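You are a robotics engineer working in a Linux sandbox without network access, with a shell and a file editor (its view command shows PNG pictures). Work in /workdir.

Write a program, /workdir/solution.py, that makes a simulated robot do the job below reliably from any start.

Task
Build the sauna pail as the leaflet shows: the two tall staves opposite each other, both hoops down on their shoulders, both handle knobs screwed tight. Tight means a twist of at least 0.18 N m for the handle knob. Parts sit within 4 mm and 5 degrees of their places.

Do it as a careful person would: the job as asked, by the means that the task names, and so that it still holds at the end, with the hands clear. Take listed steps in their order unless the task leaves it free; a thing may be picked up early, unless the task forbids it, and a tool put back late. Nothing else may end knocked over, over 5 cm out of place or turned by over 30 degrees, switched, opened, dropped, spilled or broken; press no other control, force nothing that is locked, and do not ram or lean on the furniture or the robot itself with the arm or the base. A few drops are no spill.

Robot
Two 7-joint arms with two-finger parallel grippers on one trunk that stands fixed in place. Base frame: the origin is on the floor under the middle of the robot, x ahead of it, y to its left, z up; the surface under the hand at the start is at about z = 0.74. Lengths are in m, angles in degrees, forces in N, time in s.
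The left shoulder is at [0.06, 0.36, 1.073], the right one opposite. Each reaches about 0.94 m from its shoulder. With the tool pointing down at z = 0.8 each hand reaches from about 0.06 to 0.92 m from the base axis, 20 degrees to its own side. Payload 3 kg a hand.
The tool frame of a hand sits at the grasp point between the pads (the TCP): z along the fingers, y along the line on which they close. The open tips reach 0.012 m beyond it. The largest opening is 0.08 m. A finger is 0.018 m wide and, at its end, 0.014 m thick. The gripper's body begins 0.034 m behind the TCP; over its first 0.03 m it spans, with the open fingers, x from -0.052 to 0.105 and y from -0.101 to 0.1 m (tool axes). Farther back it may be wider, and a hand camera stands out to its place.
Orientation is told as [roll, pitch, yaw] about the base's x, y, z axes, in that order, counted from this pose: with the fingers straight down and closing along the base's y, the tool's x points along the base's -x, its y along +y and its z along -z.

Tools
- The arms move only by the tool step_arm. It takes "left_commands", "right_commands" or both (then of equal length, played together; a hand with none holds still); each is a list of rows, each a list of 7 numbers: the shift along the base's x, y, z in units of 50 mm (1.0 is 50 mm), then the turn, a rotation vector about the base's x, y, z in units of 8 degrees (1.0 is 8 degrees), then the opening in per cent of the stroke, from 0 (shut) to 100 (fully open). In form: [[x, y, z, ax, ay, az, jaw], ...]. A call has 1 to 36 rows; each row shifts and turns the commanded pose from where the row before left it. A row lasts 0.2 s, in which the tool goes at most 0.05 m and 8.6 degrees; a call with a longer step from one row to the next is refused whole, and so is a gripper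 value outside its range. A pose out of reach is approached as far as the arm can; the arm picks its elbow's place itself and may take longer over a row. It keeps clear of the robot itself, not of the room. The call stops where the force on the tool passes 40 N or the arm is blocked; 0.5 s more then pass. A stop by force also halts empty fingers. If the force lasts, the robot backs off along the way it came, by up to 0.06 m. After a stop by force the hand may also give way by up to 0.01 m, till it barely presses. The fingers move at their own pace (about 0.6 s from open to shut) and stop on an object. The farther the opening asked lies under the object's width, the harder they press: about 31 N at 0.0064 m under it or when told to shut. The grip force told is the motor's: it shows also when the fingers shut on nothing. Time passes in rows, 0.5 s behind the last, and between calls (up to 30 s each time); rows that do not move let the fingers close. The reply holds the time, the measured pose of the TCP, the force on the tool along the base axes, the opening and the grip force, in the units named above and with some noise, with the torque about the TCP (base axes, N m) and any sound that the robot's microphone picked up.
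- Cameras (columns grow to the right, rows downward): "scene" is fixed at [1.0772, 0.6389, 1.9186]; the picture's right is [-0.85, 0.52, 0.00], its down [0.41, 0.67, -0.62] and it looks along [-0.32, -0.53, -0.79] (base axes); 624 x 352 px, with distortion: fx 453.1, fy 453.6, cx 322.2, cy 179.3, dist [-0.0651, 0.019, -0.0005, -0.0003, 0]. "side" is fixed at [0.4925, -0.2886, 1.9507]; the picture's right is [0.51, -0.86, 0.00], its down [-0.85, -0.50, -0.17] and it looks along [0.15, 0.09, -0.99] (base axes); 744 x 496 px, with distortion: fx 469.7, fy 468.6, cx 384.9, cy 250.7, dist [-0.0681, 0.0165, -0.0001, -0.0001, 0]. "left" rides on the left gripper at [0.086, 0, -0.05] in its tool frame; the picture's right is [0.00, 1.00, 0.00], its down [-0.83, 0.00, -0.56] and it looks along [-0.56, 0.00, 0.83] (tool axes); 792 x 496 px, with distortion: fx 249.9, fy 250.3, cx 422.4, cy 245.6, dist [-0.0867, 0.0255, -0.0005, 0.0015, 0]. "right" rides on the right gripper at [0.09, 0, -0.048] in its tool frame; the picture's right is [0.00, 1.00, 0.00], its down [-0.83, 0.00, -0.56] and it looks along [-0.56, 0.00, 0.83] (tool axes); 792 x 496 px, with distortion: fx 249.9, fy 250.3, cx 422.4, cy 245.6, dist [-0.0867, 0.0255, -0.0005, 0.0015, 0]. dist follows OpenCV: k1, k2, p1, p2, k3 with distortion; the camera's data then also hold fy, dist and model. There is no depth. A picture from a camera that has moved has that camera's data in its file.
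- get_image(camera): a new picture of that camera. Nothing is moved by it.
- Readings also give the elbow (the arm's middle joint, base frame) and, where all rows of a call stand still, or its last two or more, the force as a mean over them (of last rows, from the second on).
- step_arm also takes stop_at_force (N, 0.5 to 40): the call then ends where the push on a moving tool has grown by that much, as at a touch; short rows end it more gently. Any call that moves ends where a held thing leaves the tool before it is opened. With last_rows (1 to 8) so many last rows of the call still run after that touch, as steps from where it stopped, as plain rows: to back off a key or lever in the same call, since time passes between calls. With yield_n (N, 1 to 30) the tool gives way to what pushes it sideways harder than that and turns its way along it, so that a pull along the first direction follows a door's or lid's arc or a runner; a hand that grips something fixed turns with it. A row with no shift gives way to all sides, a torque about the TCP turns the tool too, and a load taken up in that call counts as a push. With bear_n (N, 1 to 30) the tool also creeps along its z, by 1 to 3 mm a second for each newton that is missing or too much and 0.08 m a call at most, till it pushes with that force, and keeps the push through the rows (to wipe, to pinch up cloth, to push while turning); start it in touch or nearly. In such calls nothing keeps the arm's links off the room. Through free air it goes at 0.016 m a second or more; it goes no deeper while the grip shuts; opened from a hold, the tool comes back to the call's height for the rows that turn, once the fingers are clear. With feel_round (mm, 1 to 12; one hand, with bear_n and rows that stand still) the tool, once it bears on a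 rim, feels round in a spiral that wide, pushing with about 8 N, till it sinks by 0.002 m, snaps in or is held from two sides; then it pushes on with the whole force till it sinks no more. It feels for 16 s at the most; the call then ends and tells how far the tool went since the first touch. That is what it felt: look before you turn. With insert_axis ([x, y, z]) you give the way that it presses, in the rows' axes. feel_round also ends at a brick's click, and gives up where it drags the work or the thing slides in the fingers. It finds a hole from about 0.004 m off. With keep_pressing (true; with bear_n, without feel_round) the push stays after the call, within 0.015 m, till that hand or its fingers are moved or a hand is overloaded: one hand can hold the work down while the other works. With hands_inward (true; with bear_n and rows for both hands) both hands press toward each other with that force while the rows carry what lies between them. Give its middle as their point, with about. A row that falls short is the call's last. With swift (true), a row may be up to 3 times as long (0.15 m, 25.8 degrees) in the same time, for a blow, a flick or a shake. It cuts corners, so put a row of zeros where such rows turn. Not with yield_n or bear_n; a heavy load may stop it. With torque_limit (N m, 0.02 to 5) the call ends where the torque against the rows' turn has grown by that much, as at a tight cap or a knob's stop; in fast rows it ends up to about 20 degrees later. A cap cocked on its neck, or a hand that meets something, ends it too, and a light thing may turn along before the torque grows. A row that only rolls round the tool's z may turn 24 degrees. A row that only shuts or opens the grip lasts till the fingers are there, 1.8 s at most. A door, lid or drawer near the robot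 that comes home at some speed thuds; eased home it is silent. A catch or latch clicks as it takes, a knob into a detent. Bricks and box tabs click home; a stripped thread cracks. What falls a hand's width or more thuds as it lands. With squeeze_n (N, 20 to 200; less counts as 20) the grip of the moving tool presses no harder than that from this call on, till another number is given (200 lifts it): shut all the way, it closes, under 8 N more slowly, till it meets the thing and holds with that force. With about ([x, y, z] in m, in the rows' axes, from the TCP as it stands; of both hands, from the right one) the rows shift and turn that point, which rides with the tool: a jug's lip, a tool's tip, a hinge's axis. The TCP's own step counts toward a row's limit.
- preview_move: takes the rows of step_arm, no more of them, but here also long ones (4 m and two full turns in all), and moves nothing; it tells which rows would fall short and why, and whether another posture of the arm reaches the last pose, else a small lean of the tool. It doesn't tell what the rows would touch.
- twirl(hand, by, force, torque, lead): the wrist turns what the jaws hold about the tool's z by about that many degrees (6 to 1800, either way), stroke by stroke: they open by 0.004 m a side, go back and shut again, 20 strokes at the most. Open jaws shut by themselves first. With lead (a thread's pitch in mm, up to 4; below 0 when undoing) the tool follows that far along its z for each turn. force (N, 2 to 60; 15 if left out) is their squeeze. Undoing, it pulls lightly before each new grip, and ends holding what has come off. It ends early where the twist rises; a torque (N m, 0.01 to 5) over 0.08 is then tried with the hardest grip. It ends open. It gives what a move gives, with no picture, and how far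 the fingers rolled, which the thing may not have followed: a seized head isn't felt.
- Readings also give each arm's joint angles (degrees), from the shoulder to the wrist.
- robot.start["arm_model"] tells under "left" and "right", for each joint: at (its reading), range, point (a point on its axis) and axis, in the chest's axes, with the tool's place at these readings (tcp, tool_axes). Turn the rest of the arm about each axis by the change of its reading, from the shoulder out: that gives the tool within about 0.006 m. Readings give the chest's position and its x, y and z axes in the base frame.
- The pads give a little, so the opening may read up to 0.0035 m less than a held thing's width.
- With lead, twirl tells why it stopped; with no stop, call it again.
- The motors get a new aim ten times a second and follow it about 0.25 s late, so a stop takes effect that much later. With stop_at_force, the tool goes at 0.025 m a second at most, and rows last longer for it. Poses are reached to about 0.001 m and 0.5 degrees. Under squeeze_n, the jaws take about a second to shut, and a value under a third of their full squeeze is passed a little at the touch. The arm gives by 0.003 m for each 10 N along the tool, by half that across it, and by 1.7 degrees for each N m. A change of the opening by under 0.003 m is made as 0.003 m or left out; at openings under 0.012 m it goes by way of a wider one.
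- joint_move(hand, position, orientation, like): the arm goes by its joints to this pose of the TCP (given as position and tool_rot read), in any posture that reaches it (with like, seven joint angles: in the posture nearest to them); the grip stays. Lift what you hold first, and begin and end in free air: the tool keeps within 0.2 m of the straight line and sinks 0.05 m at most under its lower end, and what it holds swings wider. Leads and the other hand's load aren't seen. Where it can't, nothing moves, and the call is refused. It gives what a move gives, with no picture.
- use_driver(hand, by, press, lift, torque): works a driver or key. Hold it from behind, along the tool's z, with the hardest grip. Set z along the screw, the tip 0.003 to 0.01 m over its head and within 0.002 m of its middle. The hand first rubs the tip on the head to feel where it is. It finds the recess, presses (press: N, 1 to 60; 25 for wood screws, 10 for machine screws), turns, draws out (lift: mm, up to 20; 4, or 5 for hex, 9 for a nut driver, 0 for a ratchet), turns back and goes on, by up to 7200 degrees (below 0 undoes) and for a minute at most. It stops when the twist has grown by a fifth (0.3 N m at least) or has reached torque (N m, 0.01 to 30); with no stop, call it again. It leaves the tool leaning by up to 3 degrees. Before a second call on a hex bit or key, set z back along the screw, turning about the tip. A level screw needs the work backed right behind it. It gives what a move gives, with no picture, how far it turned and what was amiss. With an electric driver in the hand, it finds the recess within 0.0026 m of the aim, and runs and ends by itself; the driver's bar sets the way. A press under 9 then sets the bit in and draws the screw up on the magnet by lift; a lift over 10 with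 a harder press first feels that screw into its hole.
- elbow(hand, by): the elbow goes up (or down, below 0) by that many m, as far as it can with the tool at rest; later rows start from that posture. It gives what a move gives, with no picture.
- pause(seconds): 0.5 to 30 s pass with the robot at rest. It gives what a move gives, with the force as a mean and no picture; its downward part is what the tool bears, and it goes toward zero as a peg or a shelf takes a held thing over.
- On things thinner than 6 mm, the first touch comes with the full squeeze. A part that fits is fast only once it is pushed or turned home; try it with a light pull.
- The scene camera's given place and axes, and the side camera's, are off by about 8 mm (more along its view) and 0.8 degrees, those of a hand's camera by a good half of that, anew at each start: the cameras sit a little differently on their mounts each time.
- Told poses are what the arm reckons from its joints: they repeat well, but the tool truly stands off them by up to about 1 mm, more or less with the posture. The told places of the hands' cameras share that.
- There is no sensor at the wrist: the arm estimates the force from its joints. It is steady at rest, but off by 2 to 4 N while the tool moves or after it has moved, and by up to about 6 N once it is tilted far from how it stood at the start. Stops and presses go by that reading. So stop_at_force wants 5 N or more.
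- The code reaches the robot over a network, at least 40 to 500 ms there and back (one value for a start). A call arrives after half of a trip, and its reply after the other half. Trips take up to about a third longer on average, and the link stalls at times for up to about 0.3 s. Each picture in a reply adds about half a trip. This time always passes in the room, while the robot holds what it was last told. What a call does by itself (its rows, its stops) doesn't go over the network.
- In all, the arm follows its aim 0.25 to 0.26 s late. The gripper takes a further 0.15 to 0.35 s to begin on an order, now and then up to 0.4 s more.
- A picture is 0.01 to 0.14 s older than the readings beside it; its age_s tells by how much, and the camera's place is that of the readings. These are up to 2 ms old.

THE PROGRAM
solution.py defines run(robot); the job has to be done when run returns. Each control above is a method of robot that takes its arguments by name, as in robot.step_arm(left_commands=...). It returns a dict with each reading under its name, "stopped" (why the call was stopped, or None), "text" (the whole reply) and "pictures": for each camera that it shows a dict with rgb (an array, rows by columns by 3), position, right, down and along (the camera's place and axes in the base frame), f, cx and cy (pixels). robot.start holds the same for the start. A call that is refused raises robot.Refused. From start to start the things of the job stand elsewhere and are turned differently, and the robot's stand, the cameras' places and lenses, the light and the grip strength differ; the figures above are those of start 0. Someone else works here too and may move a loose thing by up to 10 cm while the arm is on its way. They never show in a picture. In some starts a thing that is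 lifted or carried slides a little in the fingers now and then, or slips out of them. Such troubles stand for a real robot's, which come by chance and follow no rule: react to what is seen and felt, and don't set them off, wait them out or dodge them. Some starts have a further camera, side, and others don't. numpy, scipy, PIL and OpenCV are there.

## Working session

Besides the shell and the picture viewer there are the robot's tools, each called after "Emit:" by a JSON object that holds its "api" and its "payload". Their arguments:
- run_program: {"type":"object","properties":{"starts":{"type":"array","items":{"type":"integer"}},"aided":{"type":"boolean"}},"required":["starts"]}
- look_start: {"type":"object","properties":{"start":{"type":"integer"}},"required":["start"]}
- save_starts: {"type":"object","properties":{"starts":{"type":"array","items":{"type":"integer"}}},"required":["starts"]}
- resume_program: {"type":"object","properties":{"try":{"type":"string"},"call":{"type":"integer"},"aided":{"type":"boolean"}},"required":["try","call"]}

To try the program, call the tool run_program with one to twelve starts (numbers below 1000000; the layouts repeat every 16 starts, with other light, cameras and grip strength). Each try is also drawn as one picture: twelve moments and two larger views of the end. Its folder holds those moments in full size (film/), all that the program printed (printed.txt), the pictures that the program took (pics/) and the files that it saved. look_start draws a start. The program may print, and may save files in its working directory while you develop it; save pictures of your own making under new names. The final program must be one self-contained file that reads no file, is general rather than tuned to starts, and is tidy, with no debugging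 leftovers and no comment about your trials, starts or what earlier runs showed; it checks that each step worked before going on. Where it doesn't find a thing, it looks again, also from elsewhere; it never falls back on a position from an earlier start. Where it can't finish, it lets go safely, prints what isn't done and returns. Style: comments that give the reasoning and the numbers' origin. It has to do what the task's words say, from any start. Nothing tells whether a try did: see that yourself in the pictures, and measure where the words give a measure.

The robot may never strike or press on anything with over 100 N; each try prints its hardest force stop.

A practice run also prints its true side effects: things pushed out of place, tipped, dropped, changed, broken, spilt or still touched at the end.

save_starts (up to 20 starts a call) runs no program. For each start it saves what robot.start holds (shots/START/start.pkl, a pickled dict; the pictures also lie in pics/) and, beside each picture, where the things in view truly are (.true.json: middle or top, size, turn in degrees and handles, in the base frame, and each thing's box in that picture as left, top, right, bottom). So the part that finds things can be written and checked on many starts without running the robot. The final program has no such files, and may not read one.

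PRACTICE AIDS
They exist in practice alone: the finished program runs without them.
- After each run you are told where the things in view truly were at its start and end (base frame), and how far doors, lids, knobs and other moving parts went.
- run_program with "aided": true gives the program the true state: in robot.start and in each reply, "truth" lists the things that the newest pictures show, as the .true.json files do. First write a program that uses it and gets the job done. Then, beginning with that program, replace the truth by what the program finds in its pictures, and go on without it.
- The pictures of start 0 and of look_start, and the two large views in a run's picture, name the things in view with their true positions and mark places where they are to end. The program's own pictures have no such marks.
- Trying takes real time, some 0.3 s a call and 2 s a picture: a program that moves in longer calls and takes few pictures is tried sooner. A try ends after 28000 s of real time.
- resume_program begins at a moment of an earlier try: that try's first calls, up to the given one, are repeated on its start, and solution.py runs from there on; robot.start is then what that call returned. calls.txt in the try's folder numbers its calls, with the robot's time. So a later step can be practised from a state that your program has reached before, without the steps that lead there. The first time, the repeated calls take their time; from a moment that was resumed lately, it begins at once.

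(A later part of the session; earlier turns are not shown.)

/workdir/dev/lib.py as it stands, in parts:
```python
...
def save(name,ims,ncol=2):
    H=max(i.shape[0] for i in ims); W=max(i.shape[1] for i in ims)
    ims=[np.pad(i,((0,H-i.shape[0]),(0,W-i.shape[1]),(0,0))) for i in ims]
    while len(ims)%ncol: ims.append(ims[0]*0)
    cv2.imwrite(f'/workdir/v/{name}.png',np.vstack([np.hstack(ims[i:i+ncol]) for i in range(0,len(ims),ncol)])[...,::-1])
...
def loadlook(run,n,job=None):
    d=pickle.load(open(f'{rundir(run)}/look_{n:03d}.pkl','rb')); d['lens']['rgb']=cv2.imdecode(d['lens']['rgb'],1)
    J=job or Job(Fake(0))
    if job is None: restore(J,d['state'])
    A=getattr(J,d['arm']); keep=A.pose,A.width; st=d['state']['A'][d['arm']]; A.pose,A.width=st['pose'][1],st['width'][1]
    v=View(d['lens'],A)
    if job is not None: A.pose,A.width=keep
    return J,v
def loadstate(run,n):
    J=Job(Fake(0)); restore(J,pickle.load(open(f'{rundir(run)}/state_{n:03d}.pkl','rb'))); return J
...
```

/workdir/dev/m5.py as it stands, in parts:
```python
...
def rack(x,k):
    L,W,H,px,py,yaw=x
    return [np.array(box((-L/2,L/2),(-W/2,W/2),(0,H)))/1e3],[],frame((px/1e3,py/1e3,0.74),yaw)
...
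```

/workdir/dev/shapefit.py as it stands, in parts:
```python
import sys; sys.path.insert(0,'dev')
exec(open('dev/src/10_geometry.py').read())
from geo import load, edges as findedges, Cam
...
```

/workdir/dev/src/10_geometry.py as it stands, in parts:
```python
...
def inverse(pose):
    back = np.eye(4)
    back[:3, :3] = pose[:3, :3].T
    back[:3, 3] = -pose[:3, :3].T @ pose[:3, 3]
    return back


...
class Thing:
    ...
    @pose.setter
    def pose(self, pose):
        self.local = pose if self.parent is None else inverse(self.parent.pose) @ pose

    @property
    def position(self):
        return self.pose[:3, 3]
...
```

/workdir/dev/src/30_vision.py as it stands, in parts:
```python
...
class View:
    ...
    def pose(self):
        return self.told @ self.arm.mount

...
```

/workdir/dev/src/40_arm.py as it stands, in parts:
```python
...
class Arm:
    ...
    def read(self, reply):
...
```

```bash
cd /workdir && cat dev/src/60_job.py dev/src/90_run.py; cat dev/build.py dev/debug.py dev/lg.sh
```

```text
# ------------------------------------------------------------------ the job

def stave_grips(tall):
    """Across the thickness near the top, either way round. Leaning the hand over, and gripping
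    5 mm off the middle, lets it pass close by a tall stave's neck."""
    z, width = (NECK_HEIGHT - 0.009, 0.0115) if tall else (STAVE_HEIGHT - 0.014, 0.012)
    angles = [(-20, 0), (-30, 0), (-40, 0)] if tall else [(0, 0), (-14, 0), (14, 0), (-30, 0.005)]
    return [Grip(tool(-offset * heading(yaw) + (0.0003, 0, z), yaw, lean), width, 0.036, abs(lean) / 60)
            for yaw in (-90, 90) for lean, offset in angles]


STAVE_GRIPS = {SHORT: stave_grips(False), TALL: stave_grips(True)}
STAVE_LIFT = TENON + STAVE_HEIGHT + 0.02  # takes a tenon over the short staves
SNUG = 0.003  # the least gap between the hand and what it works beside


class Job(Bench):
    def __init__(self, robot):
        super().__init__(robot)
        on_table = frame(TABLE * UP)
        self.pail = Thing("pail", BOTTOM, on_table)
        self.rack = Thing("rack", RACK, on_table)
        self.wide = Thing("wide hoop", WIDE_HOOP, on_table)
        self.narrow = Thing("narrow hoop", NARROW_HOOP, on_table)
        self.liner = Thing("liner", LINER, on_table)
        self.bar = Thing("handle bar", BAR, on_table)
        self.knobs = [Thing("knob", KNOB, on_table) for _ in range(2)]
        self.staves = [Thing("short stave", SHORT, slot, self.rack) for slot in RACK_SLOTS]
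        self.filled = {}  # slot number: stave; the tall staves go into 0 and 6

    # -------------------------------------------------------------- finding the parts

    def overview(self):
        """Pictures of the table from above everything on it, with the hand turned three ways."""
        views = []
        for x, y, yaw in ((0.6, -0.45, 0), (0.7, -0.2, -70), (0.6, 0.05, 10), (0.7, -0.2, 100)):
            self.right.go((tool((x, y, 1.11), yaw), FREE), rest=1)
            views.append(self.right.look())
        return views

    def find_parts(self):
        for arm in (self.left, self.right):
            arm.go((shifted(arm.pose, (1.12 - arm.position[2]) * UP), FREE))
        self.park(self.left)
        views = self.overview()
        # The camera's mount is unknown so far: find the bottom in one picture, then fit both to all.
        if not self.search(self.pail, views[:1], freedom=spread((10, 10, 8), (0.5, 0.5, 10))):
            raise Trouble("the pail's bottom is not to be seen")
        self.pail.pose = frame(self.pail.position * (1, 1, 0) + TABLE * UP, yaw_of(self.pail.pose))
        self.things.append(self.pail)
        for count in range(1, len(views) + 1):
            fit(self.pail, views[:count], self.things, reach=0.012, calibrate=True)
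        self.things += [self.rack] + self.staves
        if not self.search(self.rack, views):
            raise Trouble("the rack is not to be seen")
        for stave in sorted(self.staves, key=lambda stave: self.neck_seen(stave, views))[-2:]:
            stave.name, stave.shape = "tall stave", TALL
        for thing in [self.liner, self.wide, self.narrow, self.bar] + self.knobs:
            if not self.search(thing, views):
                raise Trouble(f"the {thing.name} is not to be seen")
            self.things.append(thing)
        self.calibrate(self.right, [(180, -20), (70, 0), (-50, -25)], views)

    def neck_seen(self, stave, views):
        neck = Thing("neck", NECK, stave.pose)
        return match([neck], views, self.things + [neck])[0]

    def calibrate(self, arm, angles, views=()):
        """Close looks at the bottom's slots from several sides tell how the camera sits on the hand."""
        views = list(views) + self.views_of(arm, self.pail.position, angles, 0.13)
        fit(self.pail, views, self.things, reach=0.006, calibrate=True)
        if self.match(self.pail, views) < SURE:
            raise Trouble("the pictures of the bottom don't agree")

    # -------------------------------------------------------------- staves

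    def plan_staves(self):
        """The cheapest (stave, grip, slot) sequence in the leaflet's order, or None. Whether a grip
        can be used depends on which staves stand near it then, in the rack and in the pail."""
        arm = self.right
        waiting = [s for s in self.staves if s.parent is self.rack]
        sites = [Thing("slot", TALL if k % 6 == 0 else SHORT, slot, self.pail) for k, slot in enumerate(SLOTS)] + waiting
        others = [t for t in self.things if t not in self.staves]
        ways = {}
        for k, site in enumerate(sites):
            room = Room(sites + others)
            for n, grip in enumerate(STAVE_GRIPS[site.shape] if k not in self.filled else []):
                rise = 0.08 if site.shape is TALL and k < 12 else STAVE_LIFT
                gaps, cost = self.column(arm, site.pose @ grip.pose, grip.opening, room, rise)
                if gaps is not None and gaps[len(sites):].min() > SNUG:
                    ways[k, n] = cost + grip.cost, {m for m in range(len(sites)) if m != k and gaps[m] < SNUG}
        moves = {}
        for (source, n), (slot, m) in itertools.product(ways, ways):
            if slot < 12 <= source and n == m and sites[source].shape is sites[slot].shape:
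                (one, beside), (two, near) = ways[source, n], ways[slot, n]
                moves.setdefault((source, slot), []).append((one + two, n, (beside | near) - {source, slot}))
        known = {}

        def best(taken):
            empty = [[k for k in ks if k not in taken] for ks in ((0, 6), range(1, 6), range(7, 12))]
            slots = empty[0] or next((side for side in empty[1:] if 0 < len(side) < 5), empty[1] + empty[2])
            if slots and taken not in known:
                known[taken] = np.inf, None
                for source, slot in itertools.product(taken, slots):
                    free = [(cost, n) for cost, n, blocks in moves.get((source, slot), []) if taken.isdisjoint(blocks)]
                    if free:
                        cost, n = min(free)
                        after, rest = best(taken ^ {source, slot})
                        cost += after + 0.5 * ({(slot - 1) % 12, (slot + 1) % 12} <= taken)  # a tight fit
                        if cost < known[taken][0]:
                            known[taken] = cost, [(sites[source], STAVE_GRIPS[sites[source].shape][n], slot)] + rest
            return known[taken] if slots else (0.0, [])

        return best(frozenset(self.filled) | frozenset(range(12, len(sites))))

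    def choose_handle(self):
        """Numbers the slots so that the tall staves stand about 25 degrees left of the right arm's
        line of reach: then its last joint has room for all the others."""
        start = self.pail.pose
        wish = bearing(self.pail.position - self.right.shoulder) + 25
        for turn in sorted(range(0, 360, 30), key=lambda t: abs(wrap(yaw_of(start) + t - wish)))[:4]:
            self.pail.pose = start @ frame(yaw=turn)
            if self.plan_staves()[1] is not None:
                return True
        return False

    def sight(self, arm):
        """Looks at the held thing and the pail together, so that most errors of the camera cancel."""
        views = [arm.look()]
        self.track(arm.held, views, IN_HAND, pivot=arm.pose)
        if not self.track(self.pail, views):
            raise Trouble("the pail is not where it was")
        self.track(arm.held, views, IN_HAND, pivot=arm.pose)

    def set_stave(self, stave, grip, slot):
        arm = self.right
        self.pick(arm, stave, grip)

        def holding(out, up):
            return self.pail.pose @ SLOTS[slot] @ frame((out, 0, up)) @ inverse(stave.local)

        # The staves are wedges: 6 mm further out there are 3 mm more between the neighbours.
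        self.travel(arm, holding(0.006, 0.06 if stave.shape is TALL else STAVE_LIFT))
        self.sight(arm)
        arm.go((holding(0.006, 0.06 if stave.shape is TALL else STAVE_LIFT), NEAR), (holding(0.006, TENON + 0.006), NEAR), rest=1)
        self.sight(arm)
        arm.go((holding(0, TENON + 0.004), FINE))
        arm.touch(holding(0, -0.004))
        short = arm.position[2] - holding(0, 0)[2, 3]
        if short > 0.003:
            raise Trouble("the stave doesn't go in")
        self.release(arm, grip.opening, self.pail, SLOTS[slot])
        self.filled[slot] = stave

    def set_staves(self):
        _, plan = self.plan_staves()
        for stave, grip, slot in plan:
            self.set_stave(stave, grip, slot)


def run(robot):
    job = Job(robot)
    job.find_parts()
    job.choose_handle()
    job.set_staves()
# usage: build.py final | dev [main.py] [run_folder call]
import sys,glob,pickle,base64,re,shutil
src=''.join(open(f).read() for f in sorted(glob.glob('/workdir/dev/src/*.py')))
if sys.argv[1]!='final':
    args=sys.argv[2:]; src+=open('/workdir/dev/debug.py').read()
    if args and args[0].endswith('.py'): src+=open(args.pop(0)).read()
    res=None
    if args:
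        st=pickle.load(open(f'{args[0]}/state_{int(args[1]):03d}.pkl','rb'))
        first=pickle.load(open('/workdir/shots/0/start.pkl','rb'))
        for p in first['pictures'].values(): p.pop('rgb')
        res=base64.b64encode(pickle.dumps((st,first,int(args[1])))).decode()
    src+=f'\nRESUME = {res!r}\n'
compile(src,'solution.py','exec'); open('/workdir/solution.py','w').write(src)


# ===================== DEV ONLY =====================
import pickle, time, base64, traceback
_run = run
class Tap:
    def __init__(s, robot): s.r = robot; s.n = 0; s.clock = 0; s.start = robot.start; s.Refused = robot.Refused; s.log = open('log.txt', 'w')
    def __getattr__(s, name):
        def call(**kw):
            rep = getattr(s.r, name)(**kw); s.n += 1; s.clock = rep.get('clock', s.clock); s.last = rep
            h = kw.get('hand') or ('left' if 'left_commands' in kw else 'right')
            if name != 'get_image' and h + '_position' in rep:
                s.log.write(f"#{s.n} t={s.clock:.1f} {name} {h} rows={len(kw.get(h + '_commands', []))} { {k: v for k, v in kw.items() if 'commands' not in k and k != 'hand'} } p={rep[h + '_position']} r={rep[h + '_tool_rot']} F={rep[h + '_contact_force']} M={rep[h + '_moment']} w={rep[h + '_gripper_width']} g={rep[h + '_gripper_force']} q={np.round(rep[h + '_joint angles']).astype(int).tolist()} stop={rep['stopped']}\n")
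                extra = [l for l in rep['text'].splitlines() if l.strip() and not l.split(':')[0].strip().startswith(('left_', 'right_', 'clock', 'chest'))]
                if extra: s.log.write('    ' + ' | '.join(extra)[:600] + '\n')
            else: s.log.write(f"#{s.n} {name} {kw if name == 'get_image' else rep.get('text', '')[:300]}\n")
            s.log.flush()
            return rep
        return call
def say(*a): TAP.log.write('  > ' + ' '.join(map(str, a)) + '\n'); TAP.log.flush()
def show(t): return f"{t.name} {np.round(t.position*1e3,1)} yaw {yaw_of(t.pose):.1f} tilt {tilt_of(t.pose):.1f}"
def delta(a, b):
    d = inverse(a) @ b; return f"{np.round(d[:3,3]*1e3,1)} {np.round(Rotation.from_matrix(d[:3,:3]).as_rotvec(degrees=True),1)}"
SHAPES = {k: v for k, v in list(globals().items()) if isinstance(v, Shape)}
class Pick(pickle.Pickler):
    def persistent_id(s, o):
        if isinstance(o, Shape): return next((k for k, v in SHAPES.items() if v is o), None)
        if isinstance(o, Tap): return 'robot'
class Unpick(pickle.Unpickler):
    def persistent_load(s, k): return TAP if k == 'robot' else SHAPES[k]
def plain(job):
    ts = job.things
    def ref(v):
        if isinstance(v, Thing): return ('T', next(i for i, t in enumerate(allt) if t is v))
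        if isinstance(v, Arm): return ('A', v.name)
        if isinstance(v, list): return ('L', [ref(x) for x in v])
        if isinstance(v, dict): return ('D', {k: ref(x) for k, x in v.items()})
        return ('V', v)
    allt = [job.pail, job.rack, job.wide, job.narrow, job.liner, job.bar] + job.knobs + job.staves
    T = [(t.name, next((k for k, v in SHAPES.items() if v is t.shape), None), t.local, ref(t.parent)) for t in allt]
    J = {k: ref(v) for k, v in vars(job).items() if k not in ('robot', 'left', 'right', 'views')}
    A = {a.name: {k: ref(v) for k, v in vars(a).items() if k != 'robot'} for a in (job.left, job.right)}
    return dict(T=T, J=J, A=A)
def restore(job, st):
    allt = [job.pail, job.rack, job.wide, job.narrow, job.liner, job.bar] + job.knobs + job.staves
    def de(r):
        k, v = r
        return allt[v] if k == 'T' else getattr(job, v) if k == 'A' else [de(x) for x in v] if k == 'L' else {a: de(x) for a, x in v.items()} if k == 'D' else v
    for t, (n, s, l, p) in zip(allt, st['T']): t.name, t.shape, t.local, t.parent = n, SHAPES[s] if s else t.shape, l, de(p)
    for k, v in st['J'].items(): setattr(job, k, de(v))
    for n, a in st['A'].items():
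        for k, v in a.items(): setattr(getattr(job, n), k, de(v))
def checkpoint(tag):
    if TAP: pickle.dump(plain(JOB), open(f'state_{TAP.n:03d}.pkl', 'wb')); say('STATE', TAP.n, tag)
def overlay(view, group, things, scale=1.5):
    P, T, O, K, _ = view.outline(group, Room(things + view.hand)); im = cv2.resize(view.lens['rgb'], None, fx=scale, fy=scale, interpolation=cv2.INTER_CUBIC)
    if len(P):
        off, slope, c = view.edges(P, T, O, K, 0.002); u = (view.project(P) + .5) * scale - .5
        ok = (np.abs(off) < np.maximum(1.3, 0.0009 * np.linalg.norm(slope, axis=1))) & (c > 1.5 * FAINT)
        for p, g, k in zip(u, ok, K): cv2.circle(im, (int(round(p[0])), int(round(p[1]))), 1, ((0, 255, 0) if k != 2 else (0, 255, 255)) if g else ((255, 0, 0) if k != 2 else (255, 0, 255)), -1)
    return np.ascontiguousarray(im[::-1, ::-1])
def hook(cls, name, after=None, before=None):
    if not hasattr(cls, name): return
    old = getattr(cls, name)
    def new(self, *a, **k):
        c = before(self, *a, **k) if before else None
        r = old(self, *a, **k)
        if after: after(self, c, r, *a, **k)
        return r
    setattr(cls, name, new)
def _looked(arm, c, view):
    view.n = TAP.n; lens = dict(view.lens); lens['rgb'] = cv2.imencode('.png', lens['rgb'])[1]
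    pickle.dump(dict(lens=lens, arm=arm.name, state=plain(JOB)), open(f'look_{TAP.n:03d}.pkl', 'wb'))
def _tracked(job, c, ok, thing, views, *a, **k):
    m = match(job.group(thing), views, job.things)
    say('track', thing.name, 'ok' if ok else 'FAILED', f'{m[0]:.2f} n={m[1]:.0f}', 'moved', delta(c, thing.pose), '->', show(thing))
def _searched(job, c, ok, thing, views, *a, **k):
    ts = job.things + [t for t in job.group(thing) if t not in job.things]; m = match(job.group(thing), views, ts)
    say('search', ok, f'{m[0]:.2f} n={m[1]:.0f}', show(thing))
TAP = JOB = None
def install():
    hook(Arm, 'look', _looked)
    hook(Bench, 'track', _tracked, lambda j, t, *a, **k: t.pose)
    hook(Bench, 'search', _searched)
    hook(Bench, 'travel', lambda j, c, r, arm, goal, *a, **k: say('arrived', delta(goal, arm.pose), 'posture', (lambda p: p and (round(p.last_joint), round(p.swivel), round(p.stretch, 3), np.round(p.elbow, 2)))(arm.posture(goal)), 'elbow', np.round(arm.elbow, 2)))
    hook(Job, 'calibrate', lambda j, c, r, arm, *a, **k: say('mount', arm.name, delta(np.eye(4), arm.mount), show(j.pail)))
    for n in MARKS: hook(Job, n, before=lambda j, *a, n=n, **k: checkpoint(n + ' ' + ' '.join(x.name if isinstance(x, Thing) else str(np.round(tool_angles(x.pose))) if isinstance(x, Grip) else str(x) if isinstance(x, int) else '' for x in a)))
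    old = Trouble.__init__
    def init(self, *a): old(self, *a); say('TROUBLE', *a)
    Trouble.__init__ = init
MARKS = ['choose_handle', 'bring_near', 'set_stave', 'set_hoop', 'set_liner', 'set_bar', 'set_knob', 'inspect']
def run(robot):
    global TAP
    TAP = Tap(robot); install(); old = Job.__init__
    def init(self, robot):
        global JOB
        JOB = self
        if RESUME:
            now = robot.start; st, first, n = pickle.loads(base64.b64decode(RESUME)); robot.start = first; TAP.n = n
            old(self, robot); restore(self, st)
        else: old(self, robot)
    Job.__init__ = init
    try: (MAIN if 'MAIN' in globals() else _run)(TAP)
    except Exception: say(traceback.format_exc()); print(traceback.format_exc()[-700:])
    checkpoint('end'); print('calls', TAP.n, 'clock', TAP.clock, 'cpu', round(time.process_time()))
#!/bin/bash
# lg.sh [run] : compact log
d=$(ls -d /workdir/runs/${1:-}* | tail -1)
grep -v -e "joints allow a turn about the tool's z of: \[[-0-9., ]*\]$" -e get_image $d/log.txt | sed -e 's/np.float64//g; s/step_arm //; s/ stop=None//; s/ M=\[[^]]*\]//; s/ {} / /; s/array//g; s/  */ /g'
```

```bash
cd /workdir && cat dev/lib.py dev/mock.py dev/t2.py; ls runs/008_start0 | head -100
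```

```text
# dev only: load the sources and fake a robot for offline work
import glob, pickle, time, json
SRC=''.join(open(f).read() for f in sorted(glob.glob('/workdir/dev/src/*.py')))
exec(compile(SRC,'solution','exec'))
class Fake:
    def __init__(s,k): s.start=pickle.load(open(f'/workdir/shots/{k}/start.pkl','rb'))
def oldview(arm,run,tag,width=0.08):
    p=list(pickle.load(open(f'{run}/{tag}.pkl','rb'))['pictures'].values())[0]
    arm.pose=camera_pose(p)@inverse(arm.camera); arm.width=width
    return View(p,arm)
def overlay(view,group,things,scale=2,crop=True):
    P,T,O,K,_=view.outline(group,Room(things+view.hand)); im=cv2.resize(view.lens['rgb'],None,fx=scale,fy=scale,interpolation=cv2.INTER_CUBIC)
    if len(P):
        off,slope,c=view.edges(P,T,O,K,0.002); u=(view.project(P)+.5)*scale-.5
        ok=(np.abs(off)<np.maximum(1.3,0.0009*np.linalg.norm(slope,axis=1)))&(c>1.5*FAINT)
        for p,g,k in zip(u,ok,K): cv2.circle(im,(int(round(p[0])),int(round(p[1]))),1,((0,255,0) if k!=2 else (0,255,255)) if g else ((255,0,0) if k!=2 else (255,0,255)),-1)
    return np.ascontiguousarray(im[::-1,::-1])
def save(name,ims,ncol=2):
    H=max(i.shape[0] for i in ims); W=max(i.shape[1] for i in ims)
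    ims=[np.pad(i,((0,H-i.shape[0]),(0,W-i.shape[1]),(0,0))) for i in ims]
    while len(ims)%ncol: ims.append(ims[0]*0)
    cv2.imwrite(f'/workdir/v/{name}.png',np.vstack([np.hstack(ims[i:i+ncol]) for i in range(0,len(ims),ncol)])[...,::-1])
def show(t): return f"{t.name} {np.round(t.position*1e3,1)} yaw {yaw_of(t.pose):.1f} tilt {tilt_of(t.pose):.1f}"
_dbg=open('/workdir/dev/debug.py').read()
exec(_dbg[_dbg.index('SHAPES ='):_dbg.index('class Pick')]); exec(_dbg[_dbg.index('def plain'):_dbg.index('def checkpoint')]); exec(_dbg[_dbg.index('def delta'):_dbg.index('SHAPES =')])
def rundir(n): return glob.glob(f'/workdir/runs/{int(n):03d}_*')[0]
def loadlook(run,n,job=None):
    d=pickle.load(open(f'{rundir(run)}/look_{n:03d}.pkl','rb')); d['lens']['rgb']=cv2.imdecode(d['lens']['rgb'],1)
    J=job or Job(Fake(0))
    if job is None: restore(J,d['state'])
    A=getattr(J,d['arm']); keep=A.pose,A.width; st=d['state']['A'][d['arm']]; A.pose,A.width=st['pose'][1],st['width'][1]
    v=View(d['lens'],A)
    if job is not None: A.pose,A.width=keep
    return J,v
def loadstate(run,n):
    J=Job(Fake(0)); restore(J,pickle.load(open(f'{rundir(run)}/state_{n:03d}.pkl','rb'))); return J
def looks(run): return sorted(int(f[-7:-4]) for f in glob.glob(rundir(run)+'/look_*.pkl'))
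# offline dry run of the motion logic: ideal robot, no pictures
import sys
__name__='mock'; exec(open('dev/t2.py').read())
class Mock(Fake):
    class Refused(Exception): pass
    def __init__(s,k): super().__init__(k); s.t=0; s.n=0; s.pics=0; s.maxsw=0
    def reply(s):
        r={'stopped':None,'text':'','clock':s.t}
        for a in (s.job.left,s.job.right):
            y,p,ro=tool_angles(a.pose); po=a.posture(a.pose); q=list(a.joints)
            if po: q[6]=po.last_joint
            r.update({a.name+'_position':a.position,a.name+'_tool_rot':[ro,p,y],a.name+'_gripper_width':a.width,a.name+'_contact_force':[0,0,0],a.name+'_moment':[0,0,0],a.name+'_joint angles':q,a.name+'_elbow':po.elbow if po else a.elbow})
        return r
    def step_arm(s,left_commands=None,right_commands=None,**k):
        a=s.job.left if left_commands else s.job.right; rows=left_commands or right_commands; s.t+=0.8+0.2*len(rows); s.n+=1
        if 'stop_at_force' in k or 'bear_n' in k: s.t+=0
        P=a.pose.copy()
        for r in rows:
            assert np.linalg.norm(r[:3])<=1 and np.linalg.norm(r[3:6])*8<=8.6,r
            P[:3,3]+=np.array(r[:3])*.05; P[:3,:3]=Rotation.from_rotvec(np.array(r[3:6])*8,degrees=True).as_matrix()@P[:3,:3]
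            po=a.posture(P)
            if po is None: print('   !! unreachable',np.round(P[:3,3],3),np.round(tool_angles(P)))
            else: s.maxsw=max(s.maxsw,po.swivel)
        a.pose=P; a.width=rows[-1][6]*0.0008 or s.grip
        return s.reply()
    def elbow(s,**k): return s.reply()
    def pause(s,**k): return s.reply()
    def twirl(s,**k): return s.reply()
def mockjob(k):
    J=truejob(k); M=Mock(k); M.job=J; J.robot=J.left.robot=J.right.robot=M
    def look(a): M.pics+=1; return None
    Arm.look=look; Bench.track=lambda *a,**k:True
    old=Bench.pick
    def pick(self,arm,thing,grip): self.robot.grip=grip.width; return old(self,arm,thing,grip)
    if not hasattr(Bench,'_p'): Bench.pick=pick; Bench._p=1
    for a in (J.left,J.right): a.go((shifted(a.pose,(1.12-a.position[2])*UP),FREE))
    J.park(J.left)
    return J,M
if sys.argv[0].endswith('mock.py'):
  for k in map(int,sys.argv[1:]):
    J,M=mockjob(k); t=time.time()
    print(len(J.views_of(J.right,J.pail.position,[(180,-20),(70,0),(-50,-25)],0.13)))
    print(J.choose_handle(),yaw_of(J.pail.pose))
    for s,g,j in J.plan_staves()[1]:
        M.maxsw=0; t0=M.t; c=time.time(); J.set_stave(s,g,j); print(J.staves.index(s),np.round(tool_angles(g.pose)[:2]),j,f'swivel {M.maxsw:.0f} t={M.t-t0:.0f} cpu={time.time()-c:.1f}')
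    print(k,M.t,M.n,M.pics,time.time()-t)
# offline: plan the staves on the true layouts
exec(open('dev/lib.py').read())
import sys
def truejob(k):
    J=Job(Fake(k)); T=json.load(open(f'shots/{k}/pics/000_scene.true.json'))['things']; D={t['name']:t for t in T}
    def put(t,n): t.pose=frame((*D[n]['centre'][:2],TABLE),D[n]['yaw'])
    put(J.pail,'pail bottom'); put(J.wide,'wide hoop'); put(J.narrow,'narrow hoop'); put(J.liner,'pail liner')
    S=[t for t in T if 'stave' in t['name']]; yaw=np.mean([t['yaw'] for t in S])+90
    c=np.mean([t['centre'] for t in S],0)-0.0045*heading(yaw); J.rack.pose=frame((c[0],c[1],TABLE),yaw)
    for s in J.staves:
        t=min(S,key=lambda t:np.hypot(*(t['centre'][:2]-s.position[:2])))
        if 'tall' in t['name']: s.shape=TALL; s.name='tall stave'
    J.things=[J.pail,J.rack,J.wide,J.narrow,J.liner]+J.staves
    return J
if __name__=='__main__':
  for k in map(int,sys.argv[1:]):
    J=truejob(k); d=J.pail.position-J.right.shoulder; d[2]=0; n=np.linalg.norm(d)
    if n>0.705: J.pail.pose=shifted(J.pail.pose,-d/n*(n-0.70))
    base=J.pail.pose
    for turn in range(0,360,30):
        J.pail.pose=base@frame(yaw=turn); a=yaw_of(J.pail.pose)
        if 5<a<100:
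            t=time.time(); c,plan=J.plan_staves()
            print(k,f'd={n:.3f} phi0={a:.0f} cost={c:.1f} t={time.time()-t:.1f}',[(J.staves.index(s),'%d/%d'%tuple(np.round(tool_angles(g.pose)[:2])),j) for s,g,j in plan] if plan else None)
calls.txt
film
film.png
log.txt
look_005.pkl
look_007.pkl
look_009.pkl
look_011.pkl
look_013.pkl
look_015.pkl
look_018.pkl
look_020.pkl
look_025.pkl
look_027.pkl
look_032.pkl
look_037.pkl
look_039.pkl
look_045.pkl
look_049.pkl
look_051.pkl
look_056.pkl
look_060.pkl
look_062.pkl
pics
printed.txt
solution.py
state_018.pkl
state_030.pkl
state_042.pkl
state_054.pkl
state_062.pkl
```

```bash
cd /workdir && dev/lg.sh 008 | grep -e track -e STATE -e TROUB -e mount -e search | cut -c1-220
```

```text
 > search True 1.00 n=374 pail [ 732.9 -175.6 737.5] yaw 3.8 tilt 0.2
 > search True 0.82 n=1093 rack [606.9 102.3 740.7] yaw 174.6 tilt 0.0
 > search True 0.92 n=339 liner [ 631.4 -594.1 738.6] yaw 0.6 tilt 0.1
 > search True 0.95 n=785 wide hoop [805.5 56.1 740.8] yaw 92.2 tilt 0.1
 > search True 0.95 n=652 narrow hoop [ 818.6 -456.8 740.7] yaw 88.6 tilt 0.0
 > search True 0.98 n=586 handle bar [ 564.4 -178.4 739.5] yaw 93.2 tilt 0.1
 > search True 0.99 n=229 knob [ 580.6 -343.1 738.7] yaw -23.1 tilt 0.0
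 > search True 0.98 n=175 knob [ 590. -470.1 738.4] yaw 5.5 tilt 0.0
 > mount right [-2.7 10.6 1. ] [ 0.4 -0.1 0.1] pail [ 740. -178.8 740.7] yaw 3.6 tilt 0.1
 > STATE 18 choose_handle 
 > STATE 18 set_stave tall stave [-90. -20. 0.] 6
 > track rack ok 0.85 n=243 moved [-0.1 -0.9 -0.4] [-0. 0.1 -0. ] -> rack [607.1 103.1 740.3] yaw 174.6 tilt 0.1
 > track tall stave ok 0.84 n=98 moved [ 2.3 0.2 -1.4] [ 1. -0. -0.1] -> tall stave [ 667.3 -226.1 826.6] yaw -146.6 tilt 1.1
 > track pail ok 1.00 n=251 moved [ 0.1 0.5 -0.1] [ 0. -0. 0.] -> pail [ 739.8 -178.3 740.5] yaw 33.6 tilt 0.1
 > track tall stave ok 0.84 n=102 moved [0. 0.3 0.4] [0.7 0. 0.2] -> tall stave [ 667.4 -226.3 826.9] yaw -146.4 tilt 1.8
 > track tall stave ok 0.88 n=96 moved [0. 0.4 0.3] [ 0.5 -0. 0.1] -> tall stave [ 669.8 -225.8 794.9] yaw -146.3 tilt 0.6
 > track pail ok 1.00 n=248 moved [-0.2 -0.2 -0.3] [ 0. 0. -0.] -> pail [ 739.7 -178.6 740.2] yaw 33.6 tilt 0.1
 > track tall stave ok 0.86 n=98 moved [-0. 0.3 0.2] [0.5 0. 0.1] -> tall stave [ 669.9 -226. 795. ] yaw -146.2 tilt 1.0
 > STATE 30 set_stave tall stave [-90. -40. 0.] 0
 > track rack ok 0.80 n=130 moved [-0.5 -0.4 -0.2] [ 0. -0. 0.2] -> rack [607.6 103.5 740.1] yaw 174.8 tilt 0.1
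 > track tall stave ok 0.84 n=116 moved [ 1.9 -0.1 0.9] [ 0.3 0.1 -0.9] -> tall stave [ 811.9 -131.2 828.5] yaw 32.6 tilt 0.6
 > track pail ok 0.98 n=210 moved [ 0.9 0.6 -0. ] [-0.1 -0.1 -0.3] -> pail [ 740.2 -177.6 740.2] yaw 33.2 tilt 0.1
 > track tall stave ok 0.83 n=118 moved [-0.1 0.8 0.1] [ 0.5 0. -0.1] -> tall stave [ 811.4 -130.6 828.6] yaw 32.5 tilt 1.1
 > track tall stave ok 0.82 n=111 moved [-0. -0.1 0.2] [0.2 0. 0. ] -> tall stave [ 811.4 -129.4 794.3] yaw 33.4 tilt 0.4
 > track pail ok 1.00 n=193 moved [-0.3 -0.4 -0. ] [-0. -0. -0.1] -> pail [ 740.1 -178.1 740.1] yaw 33.2 tilt 0.1
 > track tall stave ok 0.83 n=111 moved [0. 0. 0.1] [ 0.2 -0. 0. ] -> tall stave [ 811.4 -129.4 794.4] yaw 33.4 tilt 0.6
 > STATE 42 set_stave short stave [-90. -30. 0.] 7
 > track rack ok 0.72 n=273 moved [0.2 1.2 0.8] [ 0. 0.1 -0.1] -> rack [607.3 102.3 740.9] yaw 174.6 tilt 0.2
 > track short stave FAILED 0.44 n=56 moved [-0. 0. 0.] [-0. -0. 0.] -> short stave [ 701.8 -250.4 932.6] yaw -117.0 tilt 0.4
 > track pail ok 0.96 n=286 moved [ 0.3 1.3 -0.1] [ 0.1 0. -0.1] -> pail [ 739.6 -176.8 740.1] yaw 33.0 tilt 0.4
 > track short stave FAILED 0.44 n=56 moved [0. 0. 0.] [ 0. -0. 0.] -> short stave [ 701.8 -250.4 932.6] yaw -117.0 tilt 0.4
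 > track short stave ok 0.81 n=48 moved [0.8 0. 0.6] [ 0.8 -0.2 -0.8] -> short stave [ 700.1 -254.4 794.7] yaw -117.3 tilt 1.0
 > track pail ok 0.98 n=230 moved [-0.4 0. 0.3] [ 0. -0. 0.] -> pail [ 739.3 -177.1 740.4] yaw 33.1 tilt 1.2
 > track short stave ok 0.82 n=52 moved [-0. -0.7 -0.8] [ 1.1 0.3 -0.7] -> short stave [ 699.5 -254.1 794. ] yaw -118.0 tilt 2.0
 > STATE 54 set_stave short stave [-90. -14. 0.] 8
 > track rack ok 0.86 n=244 moved [ 0.1 -0.2 0. ] [ 0. 0. -0.2] -> rack [607.2 102.5 741. ] yaw 174.4 tilt 0.2
 > track short stave ok 0.83 n=79 moved [0.9 0.2 0.1] [ 1.1 0.2 -0.4] -> short stave [ 743.6 -261. 932.5] yaw -87.4 tilt 1.2
 > track pail ok 0.87 n=297 moved [0.6 0.3 0.4] [ 0. 0. -0.3] -> pail [ 739.6 -176.5 740.7] yaw 32.8 tilt 3.8
 > track short stave ok 0.81 n=81 moved [-0. 0. -0.] [ 0.2 0. -0.1] -> short stave [ 743.6 -261. 932.5] yaw -87.5 tilt 1.4
 > track short stave ok 0.84 n=62 moved [ 0. -0.1 0.3] [-0.5 -0.1 -0.3] -> short stave [ 743.2 -262.4 795.2] yaw -87.5 tilt 0.4
 > track pail FAILED 0.89 n=221 moved [0. 0. 0.] [-0. 0. 0.] -> pail [ 739.6 -176.5 740.7] yaw 32.8 tilt 3.8
 > TROUBLE the pail is not where it was
 > STATE 62 end
```

```bash
cd /workdir && ls runs/008_start0/pics | wc -l; cat > /tmp/a.py <<'E'
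exec(open('dev/lib.py').read())
for n in (18,30,42,54,62):
    J=loadstate(8,n); R=J.pail.pose[:3,:3]; print(n,np.abs(R@R.T-np.eye(3)).max(), np.abs(J.rack.pose[:3,:3]@J.rack.pose[:3,:3].T-np.eye(3)).max())
ims=[]
for n in (27,39,49,51,60,62):
    J,v=loadlook(8,n)
    im=cv2.resize(v.lens['rgb'],None,fx=2,fy=2,interpolation=cv2.INTER_CUBIC)[::-1,::-1]
    ims.append(np.ascontiguousarray(im[100:800,400:1100]))
save('a',ims,3)
E
python /tmp/a.py
```

```text
46
18 5.588584039983857e-10 3.1086244689504383e-15
30 6.762200233101368e-08 3.1308289294429414e-14
42 8.182256334587912e-06 3.431699369116359e-13
54 0.0009895707921359076 3.774092149910757e-12
62 0.01083154007960907 4.1501246883512977e-11
```

View /workdir/v/a.png

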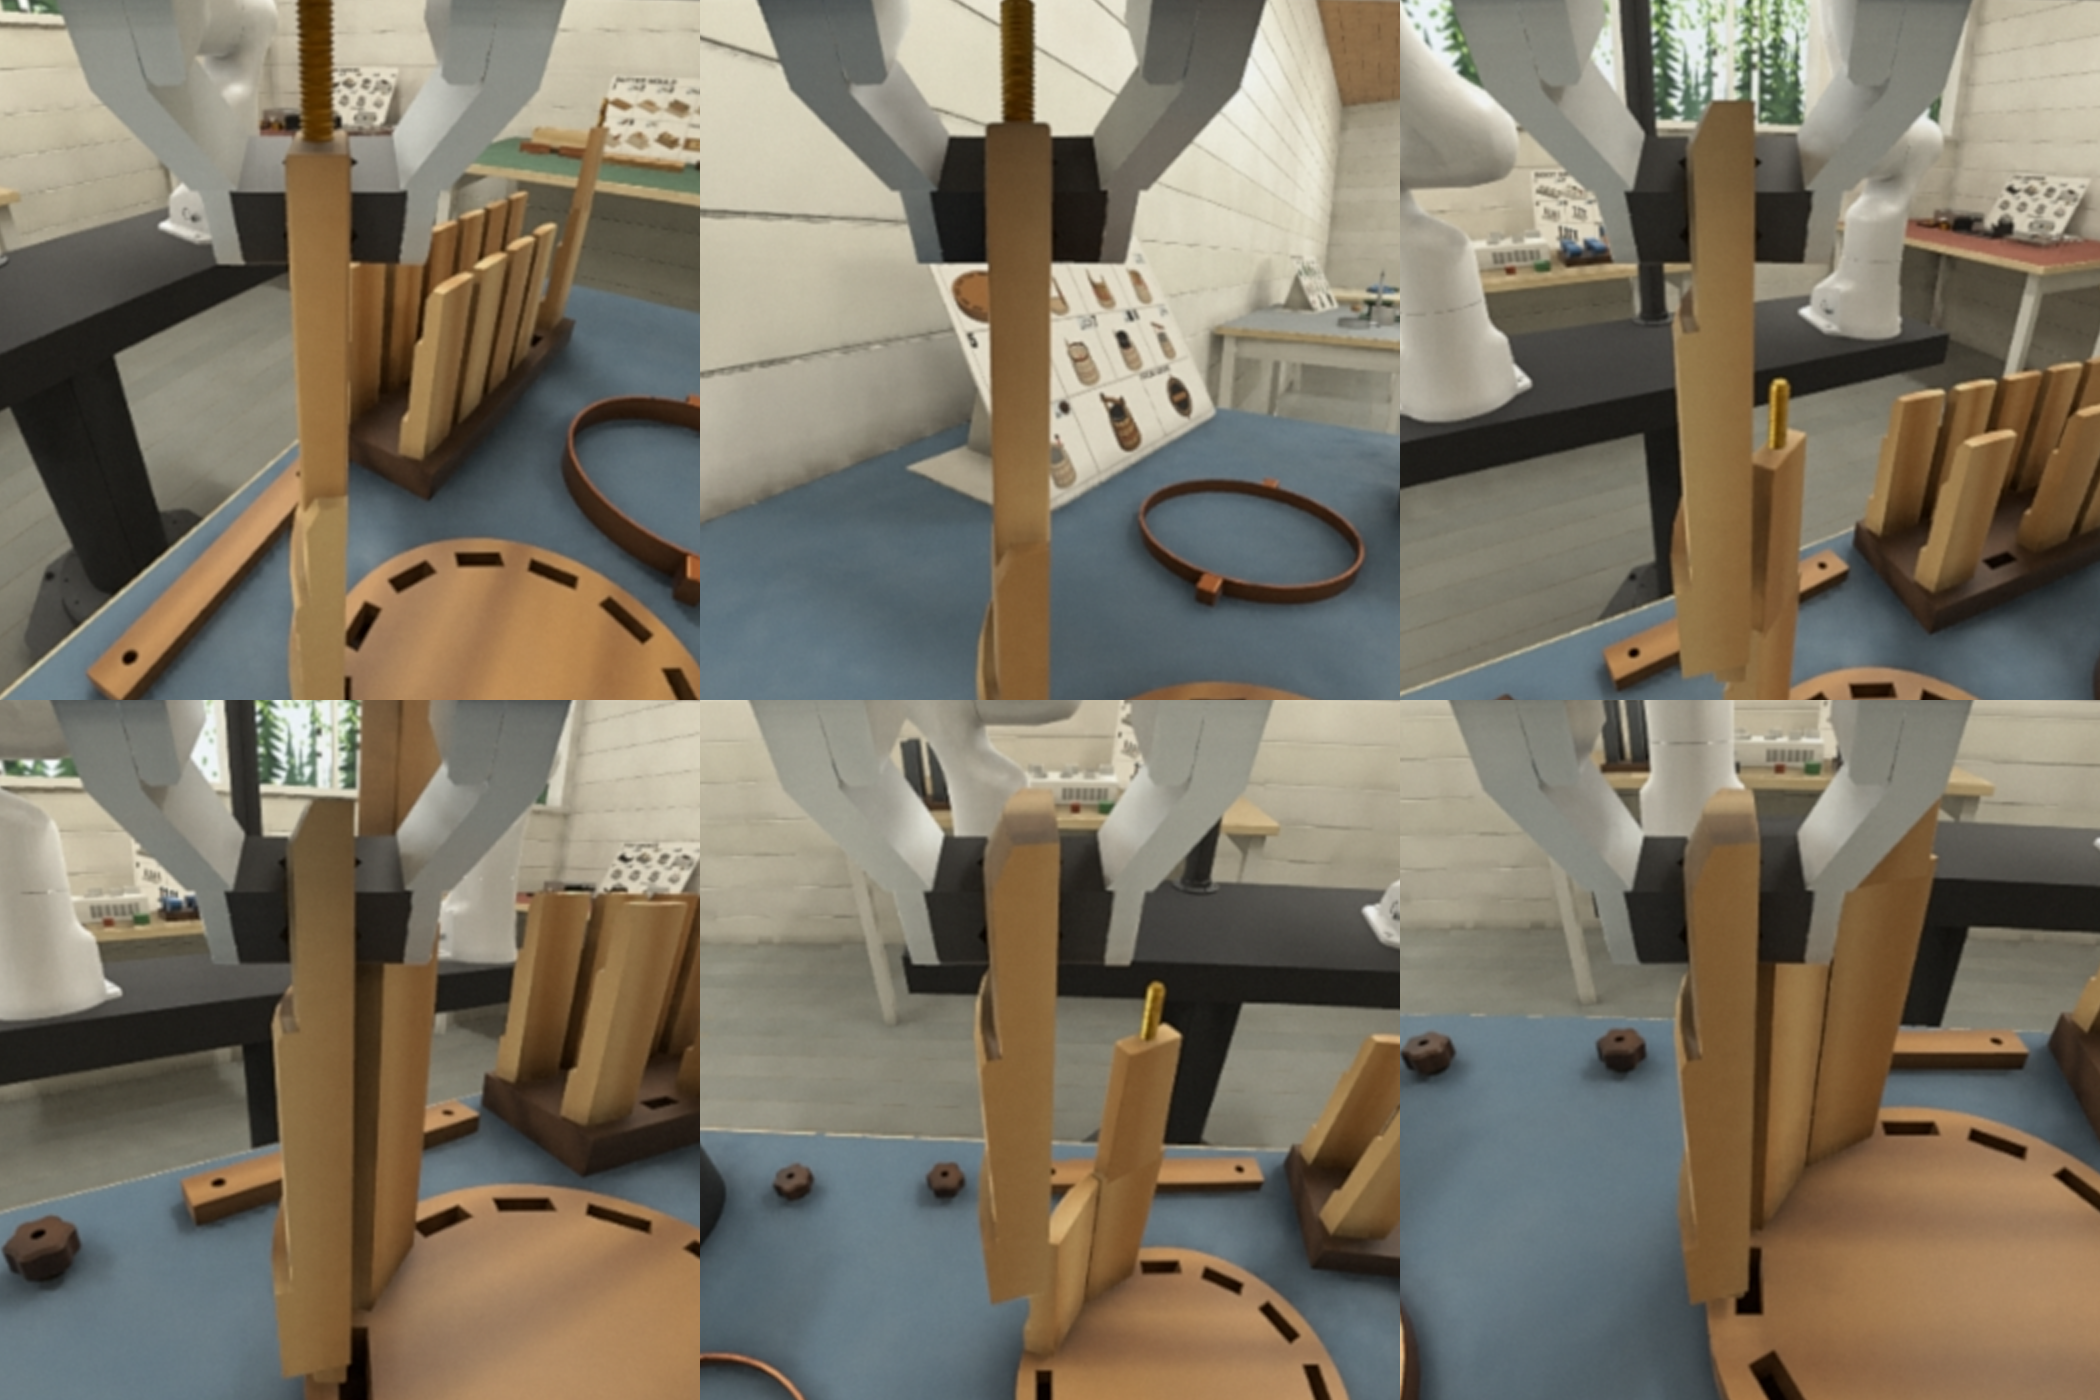

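```bash
cd /workdir && cat dev/shapefit2.py; ls runs/008_start0/pics | head -50 | tr '\n' ' '; cat runs/008_start0/calls.txt | head -12
```

```text
exec(open('dev/shapefit.py').read())
def fit2(build,x,sig,views,ranges=(6,5,4,3,2,2,1.5),thr=8,draw=None,crop=None,ncol=4):
    """build(x,k)->(solids,holes,pose); holes: (cx,cy,z,r)"""
    x=np.array(x,float); x0=x.copy(); sig=np.array(sig)
    A=np.arange(24)*np.pi/12; C=np.c_[np.cos(A),np.sin(A),0*A]; Tn=np.c_[-np.sin(A),np.cos(A),0*A]
    def pts(x,k,idx):
        S,H,pose=build(x,k); i,j,t=idx; V=np.vstack(S); X=V[i]*(1-t)+V[j]*t
        return carry(pose,np.vstack([X]+[np.array(h[:3])+h[3]*C for h in H]))
    for rng in ranges:
        obs=[]
        for k,c in enumerate(views):
            S,H,pose=build(x,k); i,j,t,T,N=samples(S,c,pose); X=pts(x,k,(i,j,t))
            T=np.vstack([T]+[Tn]*len(H)); N=np.vstack([N]+[-C]*len(H))
            F=cv2.GaussianBlur(c.rgb[...,2].astype(np.float32)-c.rgb[...,0],(0,0),0.7)
            e,n,g=findedges(c,F,X,T@pose[:3,:3].T,N@pose[:3,:3].T,rng); ok=g>thr
            obs.append(((i,j,t),ok,e[ok],n[ok]))
        def res(x):
            r=[((c.proj(pts(x,k,idx)[ok])-e)*n).sum(1) for k,(c,(idx,ok,e,n)) in enumerate(zip(views,obs))]
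            return np.r_[np.concatenate(r),(x-x0)/sig*0.5]
        s=least_squares(res,x,loss='cauchy',f_scale=max(0.4,rng/5),x_scale=sig,max_nfev=15); x=s.x
    print('med',np.median(abs(s.fun)).round(3),len(s.fun))
    if draw:
        ims=[]
        for k,(c,(idx,ok,e,n)) in enumerate(zip(views,obs)):
            u=np.clip(c.proj(pts(x,k,idx)),-100,900)
            lo=np.clip(u.min(0)-12,0,[700,450]).astype(int); hi=np.clip(u.max(0)+12,lo+20,[791,495]).astype(int)
            sc=min(crop[0]/(hi-lo)[0],crop[1]/(hi-lo)[1]); im=cv2.resize(c.rgb[lo[1]:hi[1],lo[0]:hi[0]],None,fx=sc,fy=sc,interpolation=cv2.INTER_CUBIC)
            for p in (u-lo+.5)*sc-.5: cv2.circle(im,(int(round(p[0])),int(round(p[1]))),1,(0,255,0),-1)
            im=im[::-1,::-1][:crop[1],:crop[0]]; ims.append(np.pad(im,((0,crop[1]-im.shape[0]),(0,crop[0]-im.shape[1]),(0,0))))
        while len(ims)%ncol: ims.append(ims[0]*0)
        cv2.imwrite(draw,np.vstack([np.hstack(ims[i:i+ncol]) for i in range(0,len(ims),ncol)])[...,::-1])
    return x
000_left.json 000_left.png 000_right.json 000_right.png 000_scene.json 000_scene.png 000_side.json 000_side.png 006_right.json 006_right.png 009_right.json 009_right.png 011_right.json 011_right.png 014_right.json 014_right.png 017_right.json 017_right.png 019_right.json 019_right.png 023_right.json 023_right.png 026_right.json 026_right.png 032_right.json 032_right.png 034_right.json 034_right.png 041_right.json 041_right.png 047_right.json 047_right.png 049_right.json 049_right.png 057_right.json 057_right.png 062_right.json 062_right.png 064_right.json 064_right.png 071_right.json 071_right.png 076_right.json 076_right.png 078_right.json 078_right.png 1 1.4 s step_arm
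2 3.0 s step_arm
3 5.7 s step_arm
4 8.3 s step_arm
5 8.4 s get_image
6 11.4 s step_arm
7 11.4 s get_image
8 14.7 s step_arm
9 14.7 s get_image
10 18.4 s step_arm
11 18.4 s get_image
12 37.9 s step_arm
```

```bash
cd /workdir && python - <<'E'
import re
p='dev/src/10_geometry.py'; s=open(p).read()
s=s.replace('''    def pose(self, pose):
        self.local = pose if self.parent is None else inverse(self.parent.pose) @ pose
''','''    def pose(self, pose):
        local = pose.copy() if self.parent is None else inverse(self.parent.pose) @ pose
        local[:3, :3] = Rotation.from_matrix(local[:3, :3]).as_matrix()  # or rounding errors would build up
        self.local = local
''')
open(p,'w').write(s)
E
cat > /tmp/a.py <<'E'
exec(open('dev/lib.py').read())
ims=[]
for n,box_ in ((49,(415,90,505,400)),(62,(415,90,505,400)),(27,(400,90,490,400))):
    J,v=loadlook(8,n)
    im=v.lens['rgb'][::-1,::-1]
    ims.append(cv2.resize(np.ascontiguousarray(im[80:250,320:410]),None,fx=7,fy=7,interpolation=cv2.INTER_CUBIC))
save('a',ims,3)
E
python /tmp/a.py
```

```text
(no output)
```

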